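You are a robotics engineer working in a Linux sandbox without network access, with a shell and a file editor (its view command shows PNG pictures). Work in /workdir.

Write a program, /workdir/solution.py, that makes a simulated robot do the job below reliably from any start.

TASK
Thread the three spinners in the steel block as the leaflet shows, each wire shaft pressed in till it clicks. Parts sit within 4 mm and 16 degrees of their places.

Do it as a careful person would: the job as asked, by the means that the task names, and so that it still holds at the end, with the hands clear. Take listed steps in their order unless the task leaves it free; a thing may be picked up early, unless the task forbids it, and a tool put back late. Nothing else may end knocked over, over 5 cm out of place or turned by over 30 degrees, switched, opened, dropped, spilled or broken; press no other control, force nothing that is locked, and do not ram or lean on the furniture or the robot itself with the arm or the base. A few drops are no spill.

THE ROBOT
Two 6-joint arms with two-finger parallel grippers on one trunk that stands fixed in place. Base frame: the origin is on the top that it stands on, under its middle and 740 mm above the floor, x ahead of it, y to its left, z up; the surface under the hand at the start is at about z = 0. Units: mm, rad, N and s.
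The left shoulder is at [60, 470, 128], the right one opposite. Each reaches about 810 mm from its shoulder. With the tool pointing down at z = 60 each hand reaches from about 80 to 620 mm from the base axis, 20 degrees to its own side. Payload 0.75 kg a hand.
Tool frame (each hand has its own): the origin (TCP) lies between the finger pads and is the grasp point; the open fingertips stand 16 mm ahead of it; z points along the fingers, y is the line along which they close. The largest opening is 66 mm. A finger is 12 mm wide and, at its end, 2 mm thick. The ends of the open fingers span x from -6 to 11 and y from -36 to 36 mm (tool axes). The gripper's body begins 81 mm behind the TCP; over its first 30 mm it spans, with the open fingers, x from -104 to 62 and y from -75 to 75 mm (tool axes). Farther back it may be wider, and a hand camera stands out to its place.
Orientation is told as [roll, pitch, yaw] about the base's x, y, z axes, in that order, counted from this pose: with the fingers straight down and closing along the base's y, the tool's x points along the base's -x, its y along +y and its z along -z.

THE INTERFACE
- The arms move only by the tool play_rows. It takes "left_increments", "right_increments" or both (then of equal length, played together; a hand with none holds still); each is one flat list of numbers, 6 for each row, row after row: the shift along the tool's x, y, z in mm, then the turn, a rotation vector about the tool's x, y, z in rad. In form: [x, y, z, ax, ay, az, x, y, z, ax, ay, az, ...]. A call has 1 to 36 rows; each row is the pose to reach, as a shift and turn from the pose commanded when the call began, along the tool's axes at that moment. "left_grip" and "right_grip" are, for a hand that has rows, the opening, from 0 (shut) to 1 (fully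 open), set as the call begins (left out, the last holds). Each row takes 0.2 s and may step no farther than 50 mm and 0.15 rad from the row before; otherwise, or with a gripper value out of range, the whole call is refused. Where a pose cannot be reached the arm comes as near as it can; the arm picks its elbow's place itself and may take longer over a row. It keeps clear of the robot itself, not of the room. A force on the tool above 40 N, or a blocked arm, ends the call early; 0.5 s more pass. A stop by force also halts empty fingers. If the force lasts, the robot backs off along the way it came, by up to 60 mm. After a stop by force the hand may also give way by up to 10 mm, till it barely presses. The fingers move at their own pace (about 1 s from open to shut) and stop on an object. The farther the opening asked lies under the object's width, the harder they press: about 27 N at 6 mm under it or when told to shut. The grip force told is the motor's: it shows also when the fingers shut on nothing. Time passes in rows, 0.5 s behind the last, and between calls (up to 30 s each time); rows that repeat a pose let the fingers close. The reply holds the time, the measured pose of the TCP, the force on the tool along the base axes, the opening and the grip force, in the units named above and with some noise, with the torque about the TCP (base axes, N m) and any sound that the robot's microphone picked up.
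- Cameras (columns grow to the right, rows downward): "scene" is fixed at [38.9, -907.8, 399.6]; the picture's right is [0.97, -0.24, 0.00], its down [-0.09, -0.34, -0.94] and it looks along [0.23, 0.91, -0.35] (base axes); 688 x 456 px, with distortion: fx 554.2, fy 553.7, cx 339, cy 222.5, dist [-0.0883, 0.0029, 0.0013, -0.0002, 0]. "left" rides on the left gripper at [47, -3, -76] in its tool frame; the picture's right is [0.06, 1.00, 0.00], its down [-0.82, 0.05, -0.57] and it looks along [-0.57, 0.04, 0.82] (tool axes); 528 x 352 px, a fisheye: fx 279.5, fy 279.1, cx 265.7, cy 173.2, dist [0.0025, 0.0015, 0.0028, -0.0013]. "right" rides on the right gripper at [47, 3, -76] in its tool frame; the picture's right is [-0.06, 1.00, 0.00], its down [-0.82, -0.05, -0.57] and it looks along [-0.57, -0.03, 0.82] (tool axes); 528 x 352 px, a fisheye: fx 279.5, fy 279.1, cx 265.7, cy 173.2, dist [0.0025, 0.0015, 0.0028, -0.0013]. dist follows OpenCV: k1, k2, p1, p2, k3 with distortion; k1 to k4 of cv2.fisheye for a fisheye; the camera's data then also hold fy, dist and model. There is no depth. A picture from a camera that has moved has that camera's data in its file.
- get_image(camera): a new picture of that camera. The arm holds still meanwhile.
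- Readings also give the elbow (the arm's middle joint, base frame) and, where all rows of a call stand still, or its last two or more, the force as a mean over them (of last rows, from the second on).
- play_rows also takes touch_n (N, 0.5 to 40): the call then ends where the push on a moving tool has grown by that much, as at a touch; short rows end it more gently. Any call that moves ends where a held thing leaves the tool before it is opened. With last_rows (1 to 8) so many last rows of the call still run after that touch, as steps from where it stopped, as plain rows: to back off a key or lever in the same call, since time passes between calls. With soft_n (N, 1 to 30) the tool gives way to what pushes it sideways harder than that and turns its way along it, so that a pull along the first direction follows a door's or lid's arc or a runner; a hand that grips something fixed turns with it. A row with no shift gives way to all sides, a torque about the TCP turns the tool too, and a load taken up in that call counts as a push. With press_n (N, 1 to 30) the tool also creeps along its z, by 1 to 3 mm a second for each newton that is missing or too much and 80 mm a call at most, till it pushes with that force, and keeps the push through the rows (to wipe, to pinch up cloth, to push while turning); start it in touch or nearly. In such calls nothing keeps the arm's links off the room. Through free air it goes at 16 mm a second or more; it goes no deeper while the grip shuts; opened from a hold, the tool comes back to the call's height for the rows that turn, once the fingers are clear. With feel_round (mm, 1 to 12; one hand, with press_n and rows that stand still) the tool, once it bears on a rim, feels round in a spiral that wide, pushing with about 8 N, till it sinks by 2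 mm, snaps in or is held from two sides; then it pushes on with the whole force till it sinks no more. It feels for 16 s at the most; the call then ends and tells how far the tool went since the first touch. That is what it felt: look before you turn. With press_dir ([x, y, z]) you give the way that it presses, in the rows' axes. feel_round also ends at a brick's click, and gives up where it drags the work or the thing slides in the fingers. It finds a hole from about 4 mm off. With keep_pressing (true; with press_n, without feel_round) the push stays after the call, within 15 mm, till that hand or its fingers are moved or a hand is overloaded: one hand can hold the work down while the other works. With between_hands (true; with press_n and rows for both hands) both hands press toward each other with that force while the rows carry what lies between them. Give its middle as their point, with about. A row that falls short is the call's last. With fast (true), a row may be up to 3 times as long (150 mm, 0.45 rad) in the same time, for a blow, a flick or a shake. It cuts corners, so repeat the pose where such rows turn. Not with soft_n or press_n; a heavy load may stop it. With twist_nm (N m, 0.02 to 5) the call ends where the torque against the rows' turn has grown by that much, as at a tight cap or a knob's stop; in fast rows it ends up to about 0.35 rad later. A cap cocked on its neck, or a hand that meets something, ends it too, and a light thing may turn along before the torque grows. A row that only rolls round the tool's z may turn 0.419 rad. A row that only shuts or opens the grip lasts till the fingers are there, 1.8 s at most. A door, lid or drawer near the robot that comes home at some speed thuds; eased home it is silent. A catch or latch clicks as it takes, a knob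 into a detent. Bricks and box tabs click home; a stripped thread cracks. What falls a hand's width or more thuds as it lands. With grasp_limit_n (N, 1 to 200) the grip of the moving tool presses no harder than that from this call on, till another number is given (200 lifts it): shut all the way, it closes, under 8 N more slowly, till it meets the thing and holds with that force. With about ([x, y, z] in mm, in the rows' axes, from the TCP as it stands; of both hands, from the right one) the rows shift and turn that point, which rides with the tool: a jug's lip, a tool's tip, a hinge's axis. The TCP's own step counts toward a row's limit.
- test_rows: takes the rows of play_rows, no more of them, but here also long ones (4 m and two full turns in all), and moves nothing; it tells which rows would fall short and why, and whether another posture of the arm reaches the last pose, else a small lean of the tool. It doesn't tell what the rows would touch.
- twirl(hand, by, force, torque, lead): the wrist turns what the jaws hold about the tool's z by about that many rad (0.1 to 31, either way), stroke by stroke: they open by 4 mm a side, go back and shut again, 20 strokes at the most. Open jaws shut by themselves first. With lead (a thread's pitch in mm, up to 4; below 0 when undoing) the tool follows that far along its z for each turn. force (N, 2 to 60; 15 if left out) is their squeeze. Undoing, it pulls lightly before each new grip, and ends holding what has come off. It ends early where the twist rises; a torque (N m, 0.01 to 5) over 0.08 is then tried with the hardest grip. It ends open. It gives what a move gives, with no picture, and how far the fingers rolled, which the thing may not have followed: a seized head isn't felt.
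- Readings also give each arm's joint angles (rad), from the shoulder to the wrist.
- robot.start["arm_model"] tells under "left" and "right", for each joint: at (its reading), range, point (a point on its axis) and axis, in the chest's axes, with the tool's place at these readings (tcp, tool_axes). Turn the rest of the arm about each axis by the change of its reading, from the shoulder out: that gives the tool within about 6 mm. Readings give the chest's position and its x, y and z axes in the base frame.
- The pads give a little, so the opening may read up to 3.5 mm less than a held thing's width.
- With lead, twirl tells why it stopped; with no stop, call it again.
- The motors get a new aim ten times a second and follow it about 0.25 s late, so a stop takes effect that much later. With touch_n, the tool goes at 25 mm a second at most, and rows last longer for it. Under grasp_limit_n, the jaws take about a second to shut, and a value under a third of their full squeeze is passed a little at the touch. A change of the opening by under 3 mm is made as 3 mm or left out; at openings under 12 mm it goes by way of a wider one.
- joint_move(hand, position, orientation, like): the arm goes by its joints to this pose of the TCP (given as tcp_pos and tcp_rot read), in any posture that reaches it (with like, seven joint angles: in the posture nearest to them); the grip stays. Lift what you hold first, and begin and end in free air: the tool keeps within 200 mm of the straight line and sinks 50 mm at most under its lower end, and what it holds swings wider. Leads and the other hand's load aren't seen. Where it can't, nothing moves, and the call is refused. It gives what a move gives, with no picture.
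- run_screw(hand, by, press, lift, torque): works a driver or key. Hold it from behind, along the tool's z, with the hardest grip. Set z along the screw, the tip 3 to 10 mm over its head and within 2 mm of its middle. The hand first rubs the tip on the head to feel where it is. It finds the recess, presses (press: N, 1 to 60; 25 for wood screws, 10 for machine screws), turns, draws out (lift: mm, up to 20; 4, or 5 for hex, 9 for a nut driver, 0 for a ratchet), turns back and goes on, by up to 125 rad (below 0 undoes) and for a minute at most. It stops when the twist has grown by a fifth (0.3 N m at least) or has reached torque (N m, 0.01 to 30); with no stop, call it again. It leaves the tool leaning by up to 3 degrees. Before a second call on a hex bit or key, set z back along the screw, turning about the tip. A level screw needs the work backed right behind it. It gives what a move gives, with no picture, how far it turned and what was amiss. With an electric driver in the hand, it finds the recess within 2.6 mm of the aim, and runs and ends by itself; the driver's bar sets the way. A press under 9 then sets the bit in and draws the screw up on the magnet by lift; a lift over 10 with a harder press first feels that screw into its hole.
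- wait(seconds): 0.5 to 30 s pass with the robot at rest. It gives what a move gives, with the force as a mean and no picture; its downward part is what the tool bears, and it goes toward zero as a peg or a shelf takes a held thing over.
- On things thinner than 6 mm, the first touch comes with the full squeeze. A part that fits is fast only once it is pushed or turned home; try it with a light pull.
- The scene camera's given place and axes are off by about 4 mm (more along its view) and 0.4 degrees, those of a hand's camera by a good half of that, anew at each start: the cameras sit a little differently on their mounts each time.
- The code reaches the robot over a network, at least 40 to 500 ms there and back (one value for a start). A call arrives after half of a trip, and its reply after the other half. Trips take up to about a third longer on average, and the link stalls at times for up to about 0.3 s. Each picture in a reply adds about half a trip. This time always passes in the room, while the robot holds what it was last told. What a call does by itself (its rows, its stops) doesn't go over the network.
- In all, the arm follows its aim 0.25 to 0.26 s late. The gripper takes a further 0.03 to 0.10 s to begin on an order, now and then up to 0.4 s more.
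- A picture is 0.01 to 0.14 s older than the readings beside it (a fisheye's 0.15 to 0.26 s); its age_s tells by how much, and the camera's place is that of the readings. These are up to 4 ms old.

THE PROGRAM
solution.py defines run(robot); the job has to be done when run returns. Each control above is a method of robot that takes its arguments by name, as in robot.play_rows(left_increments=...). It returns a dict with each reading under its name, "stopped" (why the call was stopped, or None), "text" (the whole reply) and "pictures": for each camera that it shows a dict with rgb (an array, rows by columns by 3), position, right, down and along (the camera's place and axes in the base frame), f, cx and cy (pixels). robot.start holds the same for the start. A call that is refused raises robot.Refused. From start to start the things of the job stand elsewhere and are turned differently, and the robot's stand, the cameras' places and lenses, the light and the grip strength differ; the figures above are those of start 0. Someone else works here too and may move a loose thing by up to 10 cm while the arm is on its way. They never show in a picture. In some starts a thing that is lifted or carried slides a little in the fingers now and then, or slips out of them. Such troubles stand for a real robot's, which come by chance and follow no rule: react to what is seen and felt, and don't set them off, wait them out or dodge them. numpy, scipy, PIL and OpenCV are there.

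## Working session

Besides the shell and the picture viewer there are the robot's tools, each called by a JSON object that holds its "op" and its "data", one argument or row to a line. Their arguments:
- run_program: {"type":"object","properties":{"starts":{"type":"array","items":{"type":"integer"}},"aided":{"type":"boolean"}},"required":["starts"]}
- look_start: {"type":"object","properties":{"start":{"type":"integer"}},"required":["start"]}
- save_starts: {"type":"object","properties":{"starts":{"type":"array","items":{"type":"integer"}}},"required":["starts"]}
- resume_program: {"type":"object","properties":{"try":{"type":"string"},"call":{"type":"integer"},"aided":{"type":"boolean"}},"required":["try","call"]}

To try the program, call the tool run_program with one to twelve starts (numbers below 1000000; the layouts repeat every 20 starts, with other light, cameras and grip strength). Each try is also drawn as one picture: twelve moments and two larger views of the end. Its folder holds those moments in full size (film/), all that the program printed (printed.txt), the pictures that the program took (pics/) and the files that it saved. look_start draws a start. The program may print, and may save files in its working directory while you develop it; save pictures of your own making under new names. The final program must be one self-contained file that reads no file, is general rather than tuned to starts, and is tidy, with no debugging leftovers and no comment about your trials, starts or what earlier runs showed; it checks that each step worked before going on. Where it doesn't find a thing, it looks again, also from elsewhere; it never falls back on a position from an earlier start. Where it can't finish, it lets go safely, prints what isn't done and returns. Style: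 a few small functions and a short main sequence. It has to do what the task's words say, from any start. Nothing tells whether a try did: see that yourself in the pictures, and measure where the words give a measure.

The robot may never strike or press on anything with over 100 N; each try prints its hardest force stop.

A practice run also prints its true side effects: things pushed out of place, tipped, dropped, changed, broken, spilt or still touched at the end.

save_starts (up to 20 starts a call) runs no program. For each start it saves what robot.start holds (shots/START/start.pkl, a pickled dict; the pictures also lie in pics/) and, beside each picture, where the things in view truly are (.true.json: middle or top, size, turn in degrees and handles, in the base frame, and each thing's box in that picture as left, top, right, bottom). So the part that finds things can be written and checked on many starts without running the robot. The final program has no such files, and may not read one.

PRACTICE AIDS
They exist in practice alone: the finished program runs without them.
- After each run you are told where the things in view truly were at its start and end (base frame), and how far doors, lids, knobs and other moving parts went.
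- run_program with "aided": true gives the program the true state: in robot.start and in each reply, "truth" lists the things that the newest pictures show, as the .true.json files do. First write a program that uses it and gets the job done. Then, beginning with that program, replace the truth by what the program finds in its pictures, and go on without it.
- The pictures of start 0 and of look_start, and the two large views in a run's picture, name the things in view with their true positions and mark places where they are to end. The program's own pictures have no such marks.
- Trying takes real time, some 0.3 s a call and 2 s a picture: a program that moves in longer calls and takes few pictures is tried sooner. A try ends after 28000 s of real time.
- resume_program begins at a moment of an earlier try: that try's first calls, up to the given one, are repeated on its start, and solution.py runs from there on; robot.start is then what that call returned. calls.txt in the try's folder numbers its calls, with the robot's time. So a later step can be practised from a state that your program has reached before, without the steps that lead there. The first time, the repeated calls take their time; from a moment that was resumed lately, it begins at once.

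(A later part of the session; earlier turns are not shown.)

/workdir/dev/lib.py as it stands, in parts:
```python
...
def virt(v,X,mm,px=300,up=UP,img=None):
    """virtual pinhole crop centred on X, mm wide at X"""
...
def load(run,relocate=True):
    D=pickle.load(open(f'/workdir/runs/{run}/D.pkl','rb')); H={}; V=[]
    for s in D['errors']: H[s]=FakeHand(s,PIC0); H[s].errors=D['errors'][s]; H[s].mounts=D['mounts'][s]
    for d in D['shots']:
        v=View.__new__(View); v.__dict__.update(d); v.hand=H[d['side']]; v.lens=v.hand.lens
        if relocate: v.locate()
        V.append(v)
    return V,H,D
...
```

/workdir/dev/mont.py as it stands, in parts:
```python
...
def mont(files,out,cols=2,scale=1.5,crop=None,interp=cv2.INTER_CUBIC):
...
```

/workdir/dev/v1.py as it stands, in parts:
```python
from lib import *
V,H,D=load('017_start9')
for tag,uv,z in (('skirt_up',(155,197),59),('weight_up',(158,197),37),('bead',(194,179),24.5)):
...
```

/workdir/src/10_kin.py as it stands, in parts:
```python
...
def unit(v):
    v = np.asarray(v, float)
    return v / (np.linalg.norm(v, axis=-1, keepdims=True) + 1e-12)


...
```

```bash
cd /workdir && cat build.sh dev/devhook.py dev/lib.py dev/mont.py dev/fake.py dev/room9.py dev/truth.py dev/m6.py
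```

```text
#!/bin/bash
# ./build.sh [devmain.py]  -> solution.py
cd /workdir
if [ -n "$1" ]; then cat src/[0-8]*.py dev/devhook.py "$1" > solution.py; else cat src/[0-9]*.py > solution.py; fi
python3 -m py_compile solution.py && wc -l solution.py
import pickle, time
np.set_printoptions(precision=2, suppress=True, linewidth=200)
SHOTS = []
def keep(v, tag):
    SHOTS.append(dict(tag=tag, side=v.hand.side, rgb=v.rgb, read=v.read, opening=v.opening, p=v.p, R=v.R, tool_p=v.tool_p, tool_R=v.tool_R))
    return v
def dump(hands, **more):
    pickle.dump(dict(shots=SHOTS, errors={h.side: h.errors for h in hands}, mounts={h.side: h.mounts for h in hands}, log=LOG, **more), open('D.pkl', 'wb'))
LOG = []
_read = Hand.read
def _logged(self, reply):
    _read(self, reply)
    LOG.append(dict(side=self.side, t=reply['t'], q=self.q.copy(), aim=getattr(self, 'going', self.q).copy(), F=np.r_[reply[self.name + '_force'], reply[self.name + '_moment']], tag=TAG[0], lag=self.lag.copy(), op=self.opening, gf=reply[self.name + '_gripper_force']))
Hand.read = _logged
TAG = ['']
def resume(robot, hands, run):
    D = pickle.load(open('/workdir/runs/%s/D.pkl' % run, 'rb')); t = robot.start['t']
    for h in hands:
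        h.errors, h.mounts = D['errors'][h.side], D['mounts'][h.side]
        l = [l for l in D['log'] if l['side'] == h.side and l['t'] <= t + 0.05][-1]
        h.aim = h.going = l['aim'].copy(); h.lag = l.get('lag', h.lag).copy(); h.read(robot.start)
    return D
_init = Hand.__init__
def _init2(self, robot, name):
    robot.start.setdefault('pictures', {})
    if name not in robot.start['pictures']: robot.start['pictures'][name] = dict(f=279.5, fy=279.1, cx=265.7, cy=173.2, dist=[0.0025, 0.0015, 0.0028, -0.0013])
    _init(self, robot, name)
Hand.__init__ = _init2
import sys,glob,pickle,json,time
for f in sorted(glob.glob('/workdir/src/[0-8]*.py')): exec(compile(open(f).read(),f,'exec'),globals())
np.set_printoptions(precision=2,suppress=True,linewidth=220,sign=' ')
sys.path.insert(0,'/workdir/dev')
from mont import mont
def virt(v,X,mm,px=300,up=UP,img=None):
    """virtual pinhole crop centred on X, mm wide at X"""
    d=np.linalg.norm(X-v.p); z=(X-v.p)/d; x=np.cross(z,up)
    if np.linalg.norm(x)<0.15: x=v.R[:,0]-z*(v.R[:,0]@z)
    x=unit(x); y=np.cross(z,x)
    g=(np.arange(px)-(px-1)/2)*mm/px; G=X+g[None,:,None]*x+g[:,None,None]*y
    u=v.pixels(G).astype(np.float32)
    im=cv2.remap(v.rgb if img is None else img,u[...,0],u[...,1],cv2.INTER_CUBIC)[...,::-1].copy()
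    def pr(P):
        r=np.asarray(P,float)-v.p; r=r*(d/(r@z))[...,None]+v.p-X
        return np.stack([r@x,r@y],-1)*px/mm+(px-1)/2
    return im,pr
def ortho(v,centre,mm,res,z,yaw=0):
    g=(np.arange(int(mm/res))-(int(mm/res)-1)/2)*res; R=about(2,yaw)
    G=np.r_[centre[:2],z]-g[:,None,None]*R[:,0]-g[None,:,None]*R[:,1]
    u=v.pixels(G).astype(np.float32); return cv2.remap(v.rgb,u[...,0],u[...,1],cv2.INTER_CUBIC)[...,::-1].copy()
class FakeHand:
    def __init__(s,side,pic): s.side=side; s.lens=Lens(pic); s.errors=np.zeros(12); s.mounts=[]; s.name='right' if side>0 else 'left'
    def mount(s):
        m=np.mean(s.mounts,0); R=turn(m[3:]); return m[:3]+R@s.errors[6:9],R@turn(s.errors[9:])
def load_old(run,errors=None):
    P=pickle.load(open(run+'/D.pkl','rb'))[0]; H={}; V=[]
    for p in P:
        s=1 if p['side']=='right' else -1
        h=H.setdefault(s,FakeHand(s,p['pic'])); h.q=p['q0']; h.opening=p['opening']
        h.mounts.append(np.r_[p['R'].T@(p['pic']['position']-p['p']),rotvec(p['R'].T@camera_axes(p['pic']))])
        v=View(h,p['pic']); v.tag=p['tag']; v.truth=p['truth']; V.append(v)
    if errors is not None:
        H[-1].errors,H[1].errors=np.array(errors[0]),np.array(errors[1])
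    for v in V: v.locate()
    return V,H
PIC0=dict(f=279.5,fy=279.1,cx=265.7,cy=173.2,dist=[0.0025,0.0015,0.0028,-0.0013])
def load(run,relocate=True):
    D=pickle.load(open(f'/workdir/runs/{run}/D.pkl','rb')); H={}; V=[]
    for s in D['errors']: H[s]=FakeHand(s,PIC0); H[s].errors=D['errors'][s]; H[s].mounts=D['mounts'][s]
    for d in D['shots']:
        v=View.__new__(View); v.__dict__.update(d); v.hand=H[d['side']]; v.lens=v.hand.lens
        if relocate: v.locate()
        V.append(v)
    return V,H,D
def vray(v,X,mm,px,uv,up=UP):
    X=np.asarray(X,float); d=np.linalg.norm(X-v.p); z=(X-v.p)/d; x=np.cross(z,up)
    if np.linalg.norm(x)<0.15: x=v.R[:,0]-z*(v.R[:,0]@z)
    x=unit(x); y=np.cross(z,x); g=(np.array(uv,float)-(px-1)/2)*mm/px
    return unit(X+g[0]*x+g[1]*y-v.p)
def tri(L):
    o=np.array([v.p for v,r in L]); r=np.array([r for v,r in L]); X=crossing(o,r)
    return X,np.linalg.norm(np.cross(X-o,r),axis=1)
import cv2,sys,numpy as np
def mont(files,out,cols=2,scale=1.5,crop=None,interp=cv2.INTER_CUBIC):
    ims=[]
    for f in files:
        im=cv2.imread(f) if isinstance(f,str) else f
        if crop: im=im[crop[1]:crop[3],crop[0]:crop[2]]
        im=cv2.resize(im,None,fx=scale,fy=scale,interpolation=interp)
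        if isinstance(f,str): cv2.putText(im,f.split('/')[-1][:-4],(3,14),0,0.5,(0,255,255),1)
        ims.append(im)
    h=max(i.shape[0] for i in ims); w=max(i.shape[1] for i in ims)
    ims=[cv2.copyMakeBorder(i,0,h-i.shape[0],0,w-i.shape[1],0) for i in ims]
    while len(ims)%cols: ims.append(np.zeros_like(ims[0]))
    cv2.imwrite(out,np.vstack([np.hstack(ims[i:i+cols]) for i in range(0,len(ims),cols)]))
if __name__=='__main__':
    import argparse
    a=argparse.ArgumentParser(); a.add_argument('files',nargs='+'); a.add_argument('-o',default='/workdir/pics/m.png'); a.add_argument('-c',type=int,default=2); a.add_argument('-s',type=float,default=1.5); a.add_argument('-r',default=None)
    a=a.parse_args(); mont(a.files,a.o,a.c,a.s,[int(x) for x in a.r.split(',')] if a.r else None)
"""kinematic dry run: python3 fake.py [run call]"""
import sys,pickle,numpy as np,os
from scipy.spatial.transform import Rotation
S={}; exec(compile(open('/workdir/solution.py').read(),'solution.py','exec'),S)
forward,inverse,turn=S['forward'],S['inverse'],S['turn']
class Robot:
    Refused=ValueError
    def __init__(s,q=None,t=0):
        s.q=q or {'left':np.array([0.906,0.295,1.204,0.003,1.651,0.902]),'right':np.array([1.047,0.216,1.319,-0.002,1.618,1.045])}; s.op={'left':66,'right':66}; s.t=t; s.calls=0; s.pics=0
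        s.start=s.reply(); s.start['pictures']={n:s.pic(n) for n in s.q}
    def side(s,n): return 1 if n=='right' else -1
    def reply(s):
        r={'t':s.t,'stopped':None,'text':'','pictures':{}}; s.calls+=1
        for n,q in s.q.items():
            p,R=forward(q,s.side(n))[:2]; r.update({n+'_tcp_pos':p,n+'_tcp_rot':Rotation.from_matrix(R@S['TOOL_DOWN']).as_euler('xyz'),n+'_joint angles':np.insert(q,2,0),n+'_opening':s.op[n],n+'_force':[0,0,0],n+'_moment':[0,0,0],n+'_gripper_force':0})
        return r
    def pic(s,n):
        p,R=forward(s.q[n],s.side(n))[:2]; C=R@turn([-0.48,-0.48,1.5])
        return dict(rgb=np.zeros((352,528,3),np.uint8),position=p+R@[47,0,-76],right=C[:,0],down=C[:,1],along=C[:,2],f=279.5,fy=279.1,cx=265.7,cy=173.2,dist=[0.0025,0.0015,0.0028,-0.0013])
    def get_image(s,camera): s.pics+=1; return {'pictures':{camera:s.pic(camera)}}
    def wait(s,seconds): s.t+=seconds; return s.reply()
    def joint_move(s,hand,position,orientation,like): s.q[hand]=np.delete(like,2); return s.reply()
    def play_rows(s,**k):
        for n in s.q:
            if n+'_increments' in k:
                p,R=forward(s.q[n],s.side(n))[:2]; rows=np.reshape(k[n+'_increments'],(-1,6)); s.t+=0.5+0.2*len(rows); assert len(rows)<=36
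                for r in rows:
                    c=[inverse(p+R@r[:3],R@turn(r[3:]),s.side(n),b) for b in (1,-1)]; c=[s.q[n]+S['wrap'](x-s.q[n]) for x in c]; s.q[n]=min(c,key=lambda x:abs(x-s.q[n]).sum())
                    assert np.isfinite(s.q[n]).all()
                if n+'_grip' in k: s.op[n]=66*k[n+'_grip']
        return s.reply()
if __name__=='__main__':
    os.chdir('/tmp'); q=None; t=0
    if len(sys.argv)>1:
        t=float(sys.argv[2]); D=pickle.load(open(f'/workdir/runs/{sys.argv[1]}/D.pkl','rb')); q={n:[l for l in D['log'] if l['side']==sd and l['t']<=t+0.05][-1]['aim'] for n,sd in (('left',-1),('right',1))}
    r=Robot(q,t); S['run'](r); print('calls',r.calls,'pics',r.pics,'t',r.t)
def room9():
    B=[rod((x,y,0),(x,y,180),8) for x,y in ((417,300),(426,238),(435,176))]
    B+=[rod((412,325,25),(435,155,25),18)]
    B+=[rod((x,y,12),(x,y,70),r) for x,y,r in ((266,299,16),(350,166,16),(341,230,5),(333,292,5))]
    B+=[rod((x,y,12),(x,y,36),8) for x,y in ((303,200),(354,287),(272,160),(265,222))]
    B+=[rod((378,400,15),(378,420,15),17),rod((342,345,7),(342,363,7),7)]
    B+=[rod((x,y,12),(x,y,85),5) for x,y in ((371,-253),(364,-317),(358,-380))]
    B+=[rod((x,y,12),(x,y,32),7) for x,y in ((232,-376),(241,-284),(236,-330),(290,-312),(286,-358),(246,-238),(295,-267))]
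    B+=[np.array([[340,-329,12,20],[430,-370,5,20],[281,-387,12,20.]])]
    B+=[rod((0,0,0),(-150,0,500),60,30)]
    S=[Slab((333,232,6),about(2,np.radians(8)),(110,100,6)),Slab((310,-310,6),about(2,np.radians(-6)),(110,100,6)),Slab((331,-10,11),about(2,np.radians(166)),(130,30,11)),
       Slab((505+70+10,20,120),about(1,np.radians(30)),(12,220,160)),Slab((0,1595,0),np.eye(3),(2000,1000,2000)),Slab((0,-1595,0),np.eye(3),(2000,1000,2000))]
    return np.vstack(B),S
CAL=[[0.006363, 0.004304, 0.000909, -0.043011, 0.020802, -0.034083, -0.309362, -4.157966, 1.024074, -0.000412, 0.001016, 0.001395], [0.002416, 0.000345, 0.001117, 0.017455, -0.015117, -0.029081, 1.052687, 1.577068, 4.229184, -0.001258, 0.003723, 0.002831]]

def travel(h,goal,B,S,op=66,need=10):
    rng=np.random.default_rng(0); q0=h.joints
    need=min(need,np.min(clearance(np.array([q0,goal]),h.side,op,B,S))-1)
    def free(a,b):
        q=np.linspace(a,b,int(abs(a-b).max()/0.03)+2)
        if not within_limits(q,0.03).all(): return False
        f,g=clearance(q,h.side,op,B,S); m=np.minimum(f,g)
        return m.min()>need
    if free(q0,goal): return h.swing(goal)
    for k in range(400):
        mid=(q0+goal)/2+rng.normal(size=6)*np.array([1,1,1,.5,1,.5])*(0.1+k*0.002)+[0,0,-0.2,0,0,0]
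        if free(q0,mid) and free(mid,goal): h.swing(mid); return h.swing(goal)
    raise Stopped('no way')
from lib import *
def things(s):
    T={}
    for c in ('left','right','scene'):
        d=json.load(open(f'../shots/{s}/pics/000_{c}.true.json'))
        for x in (d if isinstance(d,list) else d['things']): T[(x['name'],tuple(x['centre']))]=x
    return list(T.values())
if __name__=='__main__':
  for s in range(20):
    T=things(s); b=[x for x in T if 'block' in x['name']][0]; a=np.radians(b['yaw']); c=np.array(b['centre'][:2])
    out=[]
    for side in (-1,1):
        worst=[]
        for k in (-1,0,1):
            X=np.r_[c+95*k*np.array([np.cos(a),np.sin(a)]),190]; d=X-shoulder(side)
            for lean in range(-30,91,5):
                Rt=tool_axes(np.arctan2(d[1],d[0]),np.radians(lean)); w=X-Rt@[2,0,10]-WRIST*Rt[:,2]-shoulder(side)
                if np.linalg.norm(w)<590: break
            worst.append((int(np.hypot(*d[:2])),lean))
        out.append(max(worst))
    print(s,c,b['yaw'],out,'blades',[(int(x['centre'][0]),int(x['centre'][1]),int(x['centre'][2]),x['tilt']) for x in T if 'blade' in x['name']])
def room9():
    B=[rod((x,y,0),(x,y,180),8) for x,y in ((417,300),(426,238),(435,176))]
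    B+=[rod((412,325,25),(435,155,25),18)]
    B+=[rod((x,y,12),(x,y,70),r) for x,y,r in ((266,299,16),(350,166,16),(341,230,5),(333,292,5))]
    B+=[rod((x,y,12),(x,y,36),8) for x,y in ((303,200),(354,287),(272,160),(265,222))]
    B+=[rod((378,400,15),(378,420,15),17),rod((342,345,7),(342,363,7),7)]
    B+=[rod((x,y,12),(x,y,85),5) for x,y in ((371,-253),(364,-317),(358,-380))]
    B+=[rod((x,y,12),(x,y,32),7) for x,y in ((232,-376),(241,-284),(236,-330),(290,-312),(286,-358),(246,-238),(295,-267))]
    B+=[np.array([[340,-329,12,20],[430,-370,5,20],[281,-387,12,20.]])]
    B+=[rod((0,0,0),(-150,0,500),60,30)]
    S=[Slab((333,232,6),about(2,np.radians(8)),(110,100,6)),Slab((310,-310,6),about(2,np.radians(-6)),(110,100,6)),Slab((331,-10,11),about(2,np.radians(166)),(130,30,11)),
       Slab((505+70+10,20,120),about(1,np.radians(30)),(12,220,160)),Slab((0,1595,0),np.eye(3),(2000,1000,2000)),Slab((0,-1595,0),np.eye(3),(2000,1000,2000))]
    return np.vstack(B),S
CAL=[[0.006363, 0.004304, 0.000909, -0.043011, 0.020802, -0.034083, -0.309362, -4.157966, 1.024074, -0.000412, 0.001016, 0.001395], [0.002416, 0.000345, 0.001117, 0.017455, -0.015117, -0.029081, 1.052687, 1.577068, 4.229184, -0.001258, 0.003723, 0.002831]]

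def travel(h,goal,B,S,op=66,need=10):
    rng=np.random.default_rng(0); q0=h.joints
    need=min(need,np.min(clearance(np.array([q0,goal]),h.side,op,B,S))-1)
    def free(a,b):
        q=np.linspace(a,b,int(abs(a-b).max()/0.03)+2)
        if not within_limits(q,0.03).all(): return False
        f,g=clearance(q,h.side,op,B,S); m=np.minimum(f,g)
        return m.min()>need
    if free(q0,goal): return h.swing(goal)
    for k in range(400):
        mid=(q0+goal)/2+rng.normal(size=6)*np.array([1,1,1,.5,1,.5])*(0.1+k*0.002)+[0,0,-0.2,0,0,0]
        if free(q0,mid) and free(mid,goal): h.swing(mid); return h.swing(goal)
    raise Stopped('no way')
def run(robot):
    L,R=Hand(robot,'left'),Hand(robot,'right'); rad=np.radians
    resume(robot,(L,R),'021_start9'); L.lag[:,[3,5]]=[[-4e-3]*2,[4e-3]*2]
    B,S=room9(); B=B[np.hypot(B[:,0]-426,B[:,1]-238)>1]; B=np.vstack([B,rod((330,-6,20),(330,-6,170),5)])
    TIP=np.array([330.6,-6.1,165.5])
    def say(h,t,p): print(t,h.pose[0]-p,'F',h.reply[h.name+'_force'],h.opening,[l for l in h.reply['text'].split('\n') if not l.startswith(('left','right','t:','chest'))])
    def job(h,o,G,head,lean,at,below,head2,op,tag,misses,deep):
        Rt=tool_axes(rad(head),rad(lean)); at=np.array(at,float); p=G-Rt@at
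        h.grip(op,1); travel(h,inverse(p+[0,0,45],Rt,h.side),B,S,op)
        h.line(p+[0,0,8],Rt); h.line(p,Rt,step=4); keep(h.look(),tag+'pre'); h.grip(0,8); say(h,'shut',p); keep(h.look(),tag+'shut')
        at=(G-h.pose[0])@h.pose[1]; at[1]=0
        h.line(h.pose[0]+[0,0,50],Rt,step=8); keep(h.look(),tag+'up'); h.line(p+[0,0,190],Rt,step=25)
        Rt=tool_axes(rad(head2),rad(lean)); p=TIP+[0,0,below]-Rt@at
        h.swing(inverse(p+[0,0,30],Rt,h.side))
        Ro=tool_axes(rad(55*o.side),rad(50)); travel(o,inverse(TIP-Ro@[-5,0,75],Ro,o.side),B,S)
        fwd=unit(Rt[:,2]*[1,1,0])
        for m in misses:
            h.line(p+[0,0,14]+fwd*m,Rt); h.line(p+[0,0,5]+fwd*m,Rt,step=3); say(h,'%s miss %g'%(tag,m),p+fwd*m)
            keep(h.look(),tag+'above'); keep(o.look(),tag+'obs')
            for z in (1,-3,-7): h.line(p+[0,0,z]+fwd*m,Rt,step=2,learn=z>0); say(h,' z%d'%z,p+fwd*m+[0,0,z])
            keep(h.look(),tag+'in'); keep(o.look(),tag+'obs')
        h.line(p+[0,0,-deep],Rt,step=3,learn=False); say(h,' deep',p+[0,0,-deep]); keep(h.look(),tag+'deep'); keep(o.look(),tag+'obs')
        p=h.pose[0]
        for d in (5,-5,0): h.line(p+fwd*d,Rt,step=3,learn=False); print(' wiggle',d,(h.pose[0]-p)@fwd)
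        h.grip(op,6); say(h,' open',p); h.line(p-Rt[:,2]*40,Rt); keep(h.look(),tag+'free')
        travel(h,inverse(np.array([280,-300.*h.side,250]),tool_axes(0),h.side),B,S); keep(o.look(),tag+'obs')
        travel(o,inverse(np.array([280,-300.*o.side,250]),tool_axes(0),o.side),B,S)
    try:
        R.line(R.pose[0]+[30,-20,60],tool_axes(0.6,0.2)); travel(R,inverse(np.array([280,-300.,250]),tool_axes(0),1),B,S)
        job(L,R,np.array([263,303.4,52]),45,25,[3,0,9],7,-55,36,'skirt',[0],22)
        job(L,R,np.array([299.8,204.7,26]),-15,25,[3,0,9],15,-55,30,'weight',[3,0],32)
        job(R,L,np.array([242.4,-281.3,25]),25,5,[3,0,10],6,60,26,'bead',[4.5,-3,1.5],20)
    finally: dump((L,R))
```

```bash
cd /workdir/dev && cat > v3.py <<'E'
from lib import *
V,H,D=load('023_start9')
print([(i,v.tag,v.side) for i,v in enumerate(V)])
ims=[]
for i,v in enumerate(V):
    im=v.rgb[...,::-1].copy(); cv2.putText(im,'%d %s'%(i,v.tag),(3,14),0,0.5,(0,255,255),1); ims.append(im)
mont(ims[:9],'../pics/m.png',3,1.0)
E
python3 v3.py
```

```text
[(0, 'skirtpre', -1), (1, 'skirtshut', -1), (2, 'skirtup', -1), (3, 'skirtabove', -1), (4, 'skirtobs', 1), (5, 'skirtin', -1), (6, 'skirtobs', 1), (7, 'skirtdeep', -1), (8, 'skirtobs', 1), (9, 'skirtfree', -1), (10, 'skirtobs', 1), (11, 'weightpre', -1), (12, 'weightshut', -1), (13, 'weightup', -1), (14, 'weightabove', -1), (15, 'weightobs', 1), (16, 'weightin', -1), (17, 'weightobs', 1), (18, 'weightabove', -1), (19, 'weightobs', 1), (20, 'weightin', -1), (21, 'weightobs', 1), (22, 'weightdeep', -1), (23, 'weightobs', 1), (24, 'weightfree', -1), (25, 'weightobs', 1), (26, 'beadpre', 1), (27, 'beadshut', 1), (28, 'beadup', 1), (29, 'beadabove', 1), (30, 'beadobs', -1), (31, 'beadin', 1), (32, 'beadobs', -1), (33, 'beadabove', 1), (34, 'beadobs',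 -1), (35, 'beadin', 1), (36, 'beadobs', -1), (37, 'beadabove', 1), (38, 'beadobs', -1), (39, 'beadin', 1), (40, 'beadobs', -1), (41, 'beaddeep', 1), (42, 'beadobs', -1), (43, 'beadfree', 1), (44, 'beadobs', -1)]
```

View /workdir/pics/m.png

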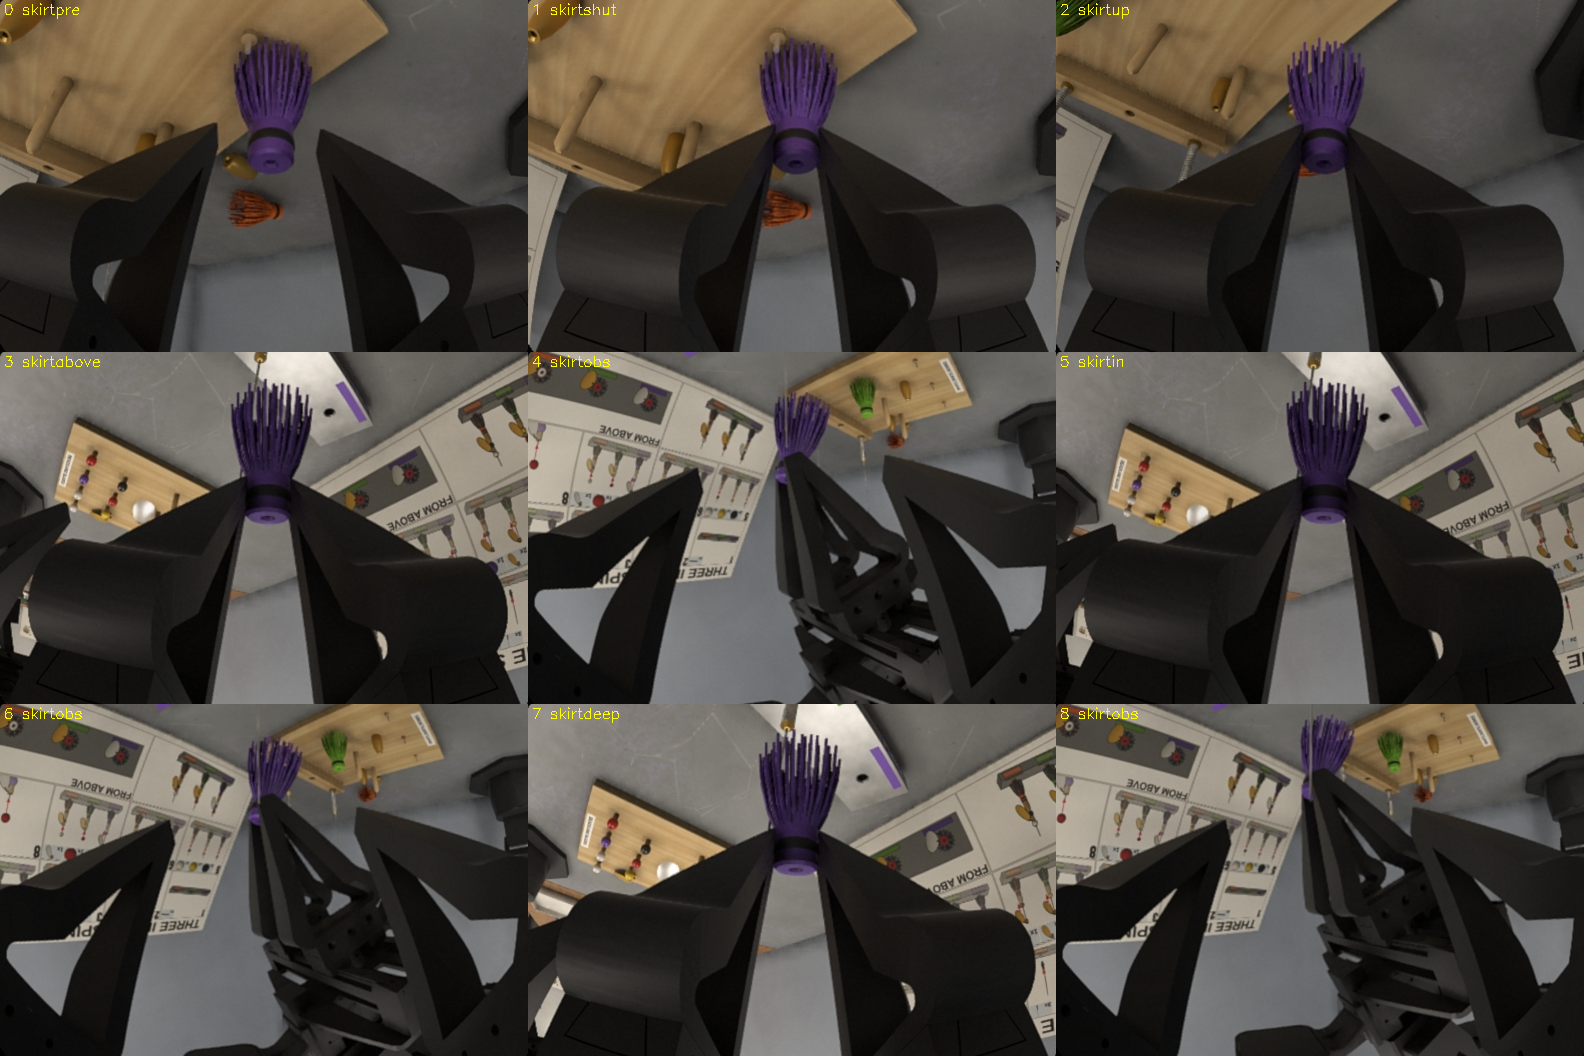

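View /workdir/pics/leaflet.png

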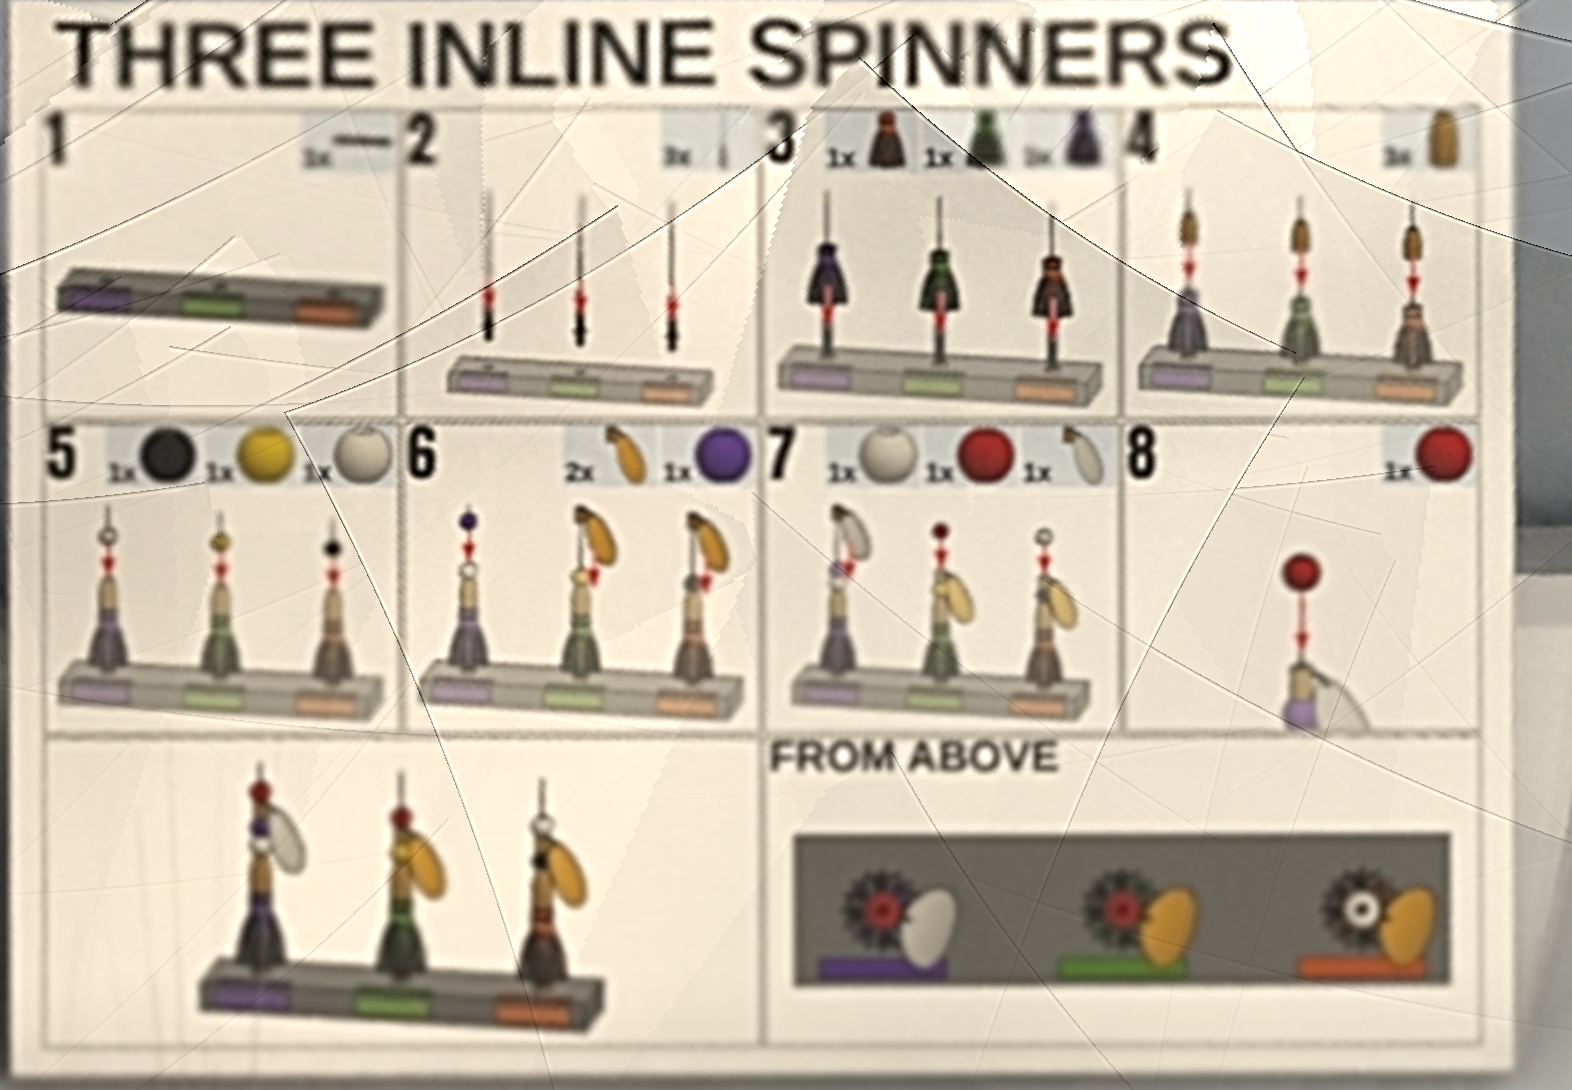

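```bash
cd /workdir/dev && df -h /workdir | tail -1 && cat > v3.py <<'E'
from lib import *
V,H,D=load('023_start9')
ims=[]
for i in (12,14,16,18,20,22,24,26,27,29,33,37):
    v=V[i]; im=cv2.resize(v.rgb[20:240,150:380,::-1],None,fx=1.7,fy=1.7,interpolation=cv2.INTER_CUBIC); cv2.putText(im,'%d %s'%(i,v.tag),(3,14),0,0.5,(0,255,255),1); ims.append(im)
mont(ims,'../pics/m.png',4,1.0)
V,H,D=load('017_start9')
print([(i,v.tag,v.side) for i,v in enumerate(V)])
E
python3 v3.py; cat m3.py | head -60; cat ../shots/9/pics/000_scene.true.json | head -c 2500
```

```text
/dev/vda        252G  1.9G   80G   3% /
[(0, 'weight', -1), (1, 'weight_up', -1), (2, 'skirt_up', -1), (3, 'hole', -1), (4, 'hole', -1), (5, 'wire60', -1), (6, 'wire100', -1), (7, 'wire160', -1), (8, 'wire160', -1), (9, 'wire160', -1), (10, 'wire60', -1), (11, 'bead', 1), (12, 'blade60', 1), (13, 'blade60', 1), (14, 'blade60', 1), (15, 'blade60', 1), (16, 'blade45', 1), (17, 'blade45', 1), (18, 'blade45', 1), (19, 'blade45', 1), (20, 'silver', 1), (21, 'silver', 1)]
def room9():
    B=[rod((x,y,0),(x,y,180),8) for x,y in ((417,300),(426,238),(435,176))]
    B+=[rod((412,325,25),(435,155,25),18)]
    B+=[rod((x,y,12),(x,y,70),r) for x,y,r in ((266,299,16),(350,166,16),(341,230,5),(333,292,5))]
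    B+=[rod((x,y,12),(x,y,36),8) for x,y in ((303,200),(354,287),(272,160),(265,222))]
    B+=[rod((378,400,15),(378,420,15),17),rod((342,345,7),(342,363,7),7)]
    B+=[rod((x,y,12),(x,y,85),5) for x,y in ((371,-253),(364,-317),(358,-380))]
    B+=[rod((x,y,12),(x,y,32),7) for x,y in ((232,-376),(241,-284),(236,-330),(290,-312),(286,-358),(246,-238),(295,-267))]
    B+=[np.array([[340,-329,12,20],[430,-370,5,20],[281,-387,12,20.]])]
    B+=[rod((0,0,0),(-150,0,500),60,30)]
    S=[Slab((333,232,6),about(2,np.radians(8)),(110,100,6)),Slab((310,-310,6),about(2,np.radians(-6)),(110,100,6)),Slab((331,-10,11),about(2,np.radians(166)),(130,30,11)),
       Slab((505+70+10,20,120),about(1,np.radians(30)),(12,220,160)),Slab((0,1595,0),np.eye(3),(2000,1000,2000)),Slab((0,-1595,0),np.eye(3),(2000,1000,2000))]
    return np.vstack(B),S
CAL=[[0.006363, 0.004304, 0.000909, -0.043011, 0.020802, -0.034083, -0.309362, -4.157966, 1.024074, -0.000412, 0.001016, 0.001395], [0.002416, 0.000345, 0.001117, 0.017455, -0.015117, -0.029081, 1.052687, 1.577068, 4.229184, -0.001258, 0.003723, 0.002831]]

def travel(h,goal,B,S,op=66,need=10):
    rng=np.random.default_rng(0); q0=h.joints
    need=min(need,np.min(clearance(np.array([q0,goal]),h.side,op,B,S))-1)
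    def free(a,b):
        q=np.linspace(a,b,int(abs(a-b).max()/0.03)+2)
        if not within_limits(q,0.03).all(): return False
        f,g=clearance(q,h.side,op,B,S); m=np.minimum(f,g)
        return m.min()>need
    if free(q0,goal): return h.swing(goal)
    for k in range(400):
        mid=(q0+goal)/2+rng.normal(size=6)*np.array([1,1,1,.5,1,.5])*(0.1+k*0.002)+[0,0,-0.2,0,0,0]
        if free(q0,mid) and free(mid,goal): h.swing(mid); return h.swing(goal)
    raise Stopped('no way')
def plan(side,X,head,lean,at,op=66):
    B,S=room9(); Rt=tool_axes(np.radians(head),np.radians(lean))
    for back in range(0,80,5):
        p=np.array(X,float)-Rt@(np.array(at,float)+back*unit([-47,0,76])); hi=p+[0,0,40]
        q=inverse(np.linspace(hi,p,12),Rt,side)
        if not within_limits(q).all(): return None
        f,b=clearance(q,side,op,B,S)
        if f.min()>6 and b.min()>12: return p,hi,Rt,back
VIEWS=[(-1,[342,354,7],h,l,[-15,0,20],'weight') for h,l in ((-90,20),)]
VIEWS+=[(-1,[303,200,38],h,l,[-5,0,15],'weight_up') for h,l in ((-20,-25),(-30,20),(-60,45))]
VIEWS+=[(-1,[266,299,60],h,l,[-5,0,15],'skirt_up') for h,l in ((-30,20),(-50,35),(-20,0))]
VIEWS+=[(-1,[331,-10,22],h,l,[-5,0,15],'hole') for h,l in ((-60,20),(-60,0),(-60,-15))]
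VIEWS+=[(-1,[424,235,z],h,l,[-5,0,20],'wire%d'%z) for z,h,l in ((60,5,35),(100,5,45),(160,5,55),(160,-40,55),(160,-20,0),(60,-40,35))]
VIEWS+=[(1,[241,-284,32],h,l,[-5,0,15],'bead') for h,l in ((0,-25),(0,15),(20,50))]
VIEWS+=[(1,[435,-372,10],h,l,[-15,0,20],'blade60') for h,l in ((0,-20),(90,0),(-60,0),(150,0),(60,35),(-30,25),(100,45))]
VIEWS+=[(1,[281,-387,17],h,l,[-15,0,20],'blade45') for h,l in ((0,-20),(90,0),(-90,0),(150,0),(45,45),(-30,25),(100,40))]
VIEWS+=[(1,[340,-329,17],h,l,[-15,0,20],'silver') for h,l in ((0,-20),(90,0),(0,30))]
def run(robot):
    L,R=Hand(robot,'left'),Hand(robot,'right'); rad=np.radians
    L.errors,R.errors=np.array(CAL)
    for h in (L,R):
        h.sync(); h.swing(inverse(np.array([260,-380.*h.side,270]),tool_axes(0),h.side))
    try:
        for side,X,head,lean,at,tag in VIEWS:
            h=L if side<0 else R; P=plan(side,X,head,lean,at)
            if P is None: continue
            p,hi,Rt,back=P; q=inverse(hi,Rt,side); travel(h,q,*room9()); h.line(p,Rt,step=20); keep(h.look(),tag).X=X; SHOTS[-1]['X']=np.array(X,float); h.line(hi,Rt,step=30)
        for h in (L,R): travel(h,inverse(np.array([300,-280.*h.side,250]),tool_axes(0),h.side),*room9())
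        rng=np.random.default_rng(1); P=np.array([330,-10,185.]); Rt=tool_axes(rad(-60),rad(45))
        travel(L,inverse(P+[0,0,30],Rt,-1),*room9())
        for k in range(16):
            TAG[0]='up'; L.line(P+np.r_[rng.normal(size=2)*4,25],Rt)
{"time_s": 0.0, "things": [{"name": "steel threading block", "centre": [331.0, -10.0, 11.0], "size": [260.0, 60.0, 22.0], "yaw": 166.0, "tilt": 0, "foot_top_z": [0.0, 22.0], "box": [275, 245, 415, 308]}, {"name": "spinner skirt", "centre": [266.0, 299.0, 36.0], "size": [32.0, 32.0, 48.0], "yaw": -100.0, "tilt": 0, "foot_top_z": [12.0, 60.0], "box": [206, 213, 223, 238]}, {"name": "brass bullet weight", "centre": [303.0, 200.0, 25.0], "size": [14.0, 14.0, 26.0], "yaw": 59.0, "tilt": 0, "foot_top_z": [12.0, 38.0], "box": [255, 231, 263, 245]}, {"name": "spinner bead", "centre": [232.0, -376.0, 26.0], "size": [13.0, 13.0, 12.0], "yaw": -96.0, "tilt": 0, "foot_top_z": [20.0, 32.0]}, {"name": "spinner bead", "centre": [241.0, -284.0, 26.0], "size": [13.0, 13.0, 12.0], "yaw": -96.0, "tilt": 0, "foot_top_z": [20.0, 32.0], "box": [446, 348, 457, 358]}, {"name": "spinner blade", "centre": [340.0, -329.0, 17.0], "size": [32.0, 33.0, 44.0], "yaw": 2.0, "tilt": 45, "foot_top_z": [-11.0, 44.0], "box": [494, 334, 499, 342]}, {"name": "spinner bead", "centre": [290.0, -312.0, 26.0], "size": [13.0, 13.0, 12.0], "yaw": -96.0, "tilt": 0, "foot_top_z": [20.0, 32.0], "box": [482, 341, 493, 350]}, {"name": "spinner skirt", "centre": [350.0, 166.0, 41.0], "size": [32.0, 32.0, 48.0], "yaw": -83.0, "tilt": 0, "foot_top_z": [17.0, 65.0], "box": [280, 216, 296, 242]}, {"name": "brass bullet weight", "centre": [342.0, 354.0, 7.0], "size": [14.0, 14.0, 26.0], "yaw": 177.0, "tilt": 90, "foot_top_z": [-3.0, 17.0], "box": [223, 216, 234, 223]}, {"name": "spinner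 bead", "centre": [286.0, -358.0, 26.0], "size": [13.0, 13.0, 12.0], "yaw": -96.0, "tilt": 0, "foot_top_z": [20.0, 32.0]}, {"name": "spinner blade", "centre": [430.0, -370.0, 9.0], "size": [32.0, 33.0, 44.0], "yaw": 58.0, "tilt": 60, "foot_top_z": [-16.0, 35.0], "box": [550, 320, 580, 334]}, {"name": "spinner bead", "centre": [246.0, -238.0, 26.0], "size": [13.0, 13.0, 12.0], "yaw": -96.0, "tilt": 0, "foot_top_z": [20.0, 32.0], "box": [421, 334, 431, 344]}, {"name": "spinner skirt", "centre": [378.0, 410.0, 12.0], "size": [32.0, 32.0, 48.0], "yaw": -26.0, "tilt": 102, "foot_top_z": [-12.0, 36.0], "box": [217, 199, 238, 213]}, {"name": "brass bullet weight", "centre": [354.0, 287.0, 25.0], "size": [14.0, 14.0, 26.0], "yaw": 12.0, "tilt": 0, "foot_top_z": [12.0, 38.0], "box": [248, 212, 255, 225]}, {"name": "spinner bead", "centre": [295.0, -267.0, 26.0], "size": [13.0, 13.0, 12.0], "yaw": -96.0, "tilt": 0, "foot_top_z": [20.0, 32.
```

View /workdir/pics/m.png

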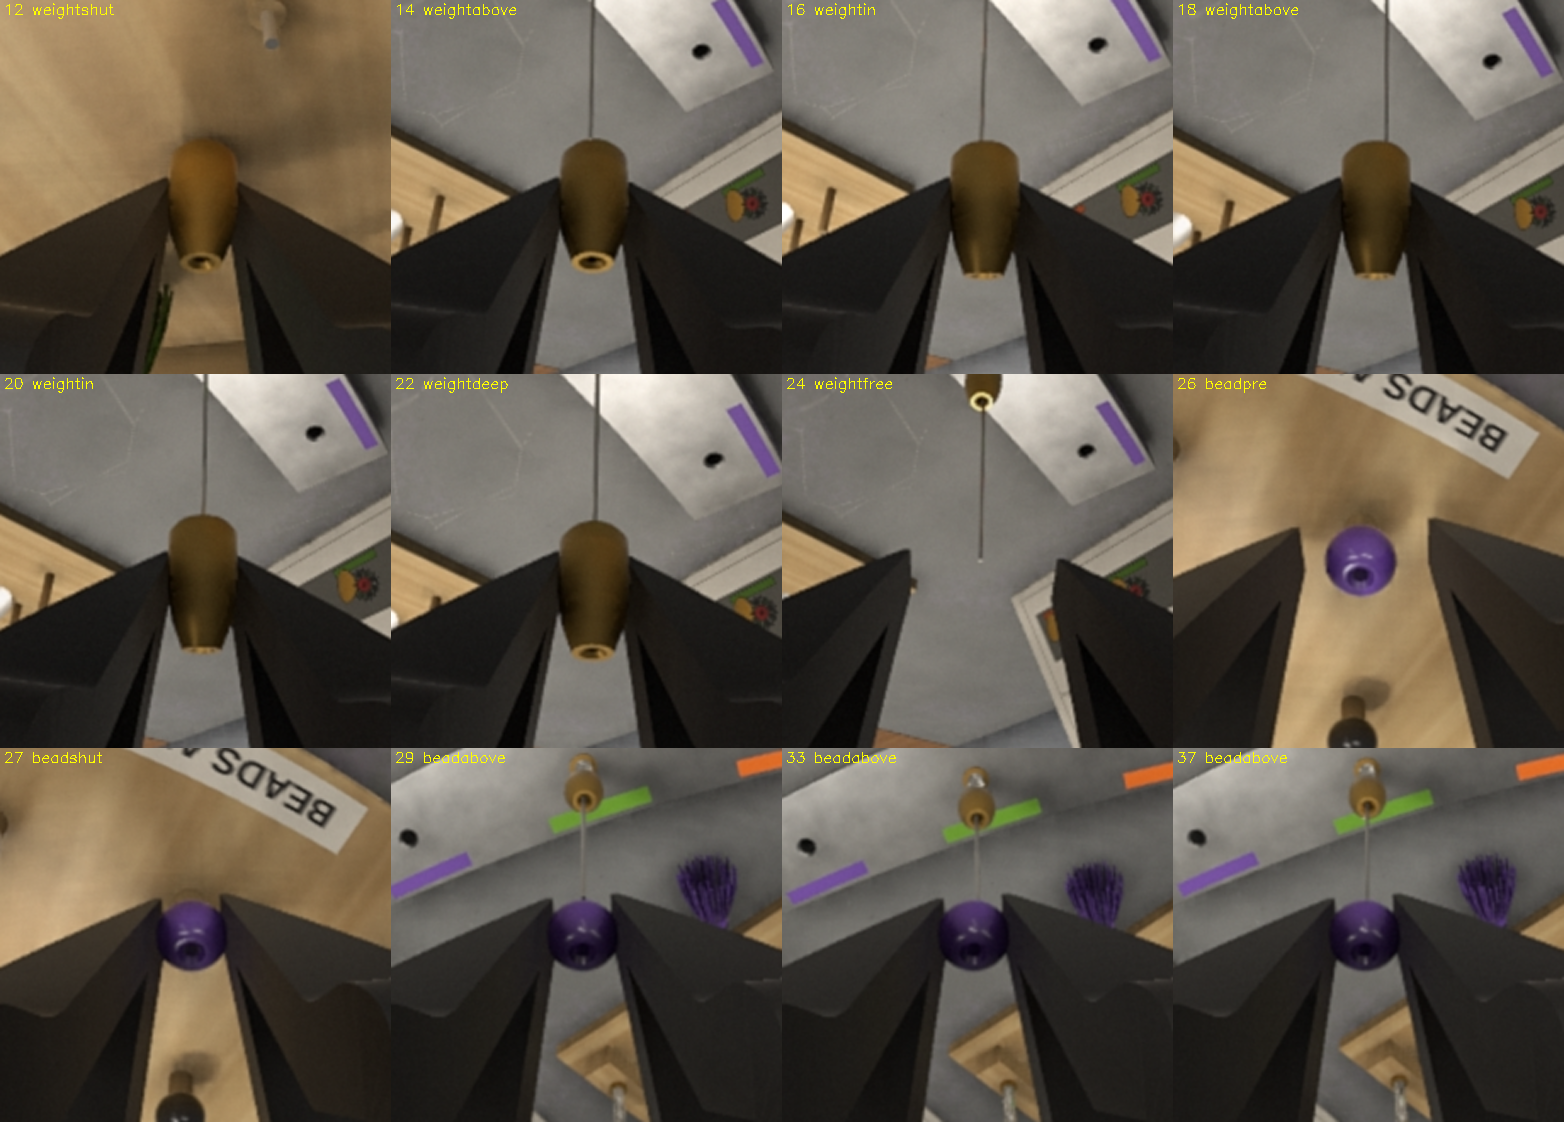

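```bash
cd /workdir/dev && cat > v3.py <<'E'
from lib import *
V,H,D=load('017_start9')
ims=[]
for i in range(12,22):
    v=V[i]; X={'blade60':[432,-369,8],'blade45':[280,-384,17],'silver':[339,-326,17]}[v.tag]
    im,pr=virt(v,np.array(X,float),80,400); d=unit(v.p-X); cv2.putText(im,'%d %s az%d el%d'%(i,v.tag,np.degrees(np.arctan2(d[1],d[0])),np.degrees(np.arcsin(d[2]))),(3,14),0,0.5,(0,255,255),1); ims.append(im)
mont(ims,'../pics/m.png',4,1.0)
E
python3 v3.py
```

```text
(no output)
```

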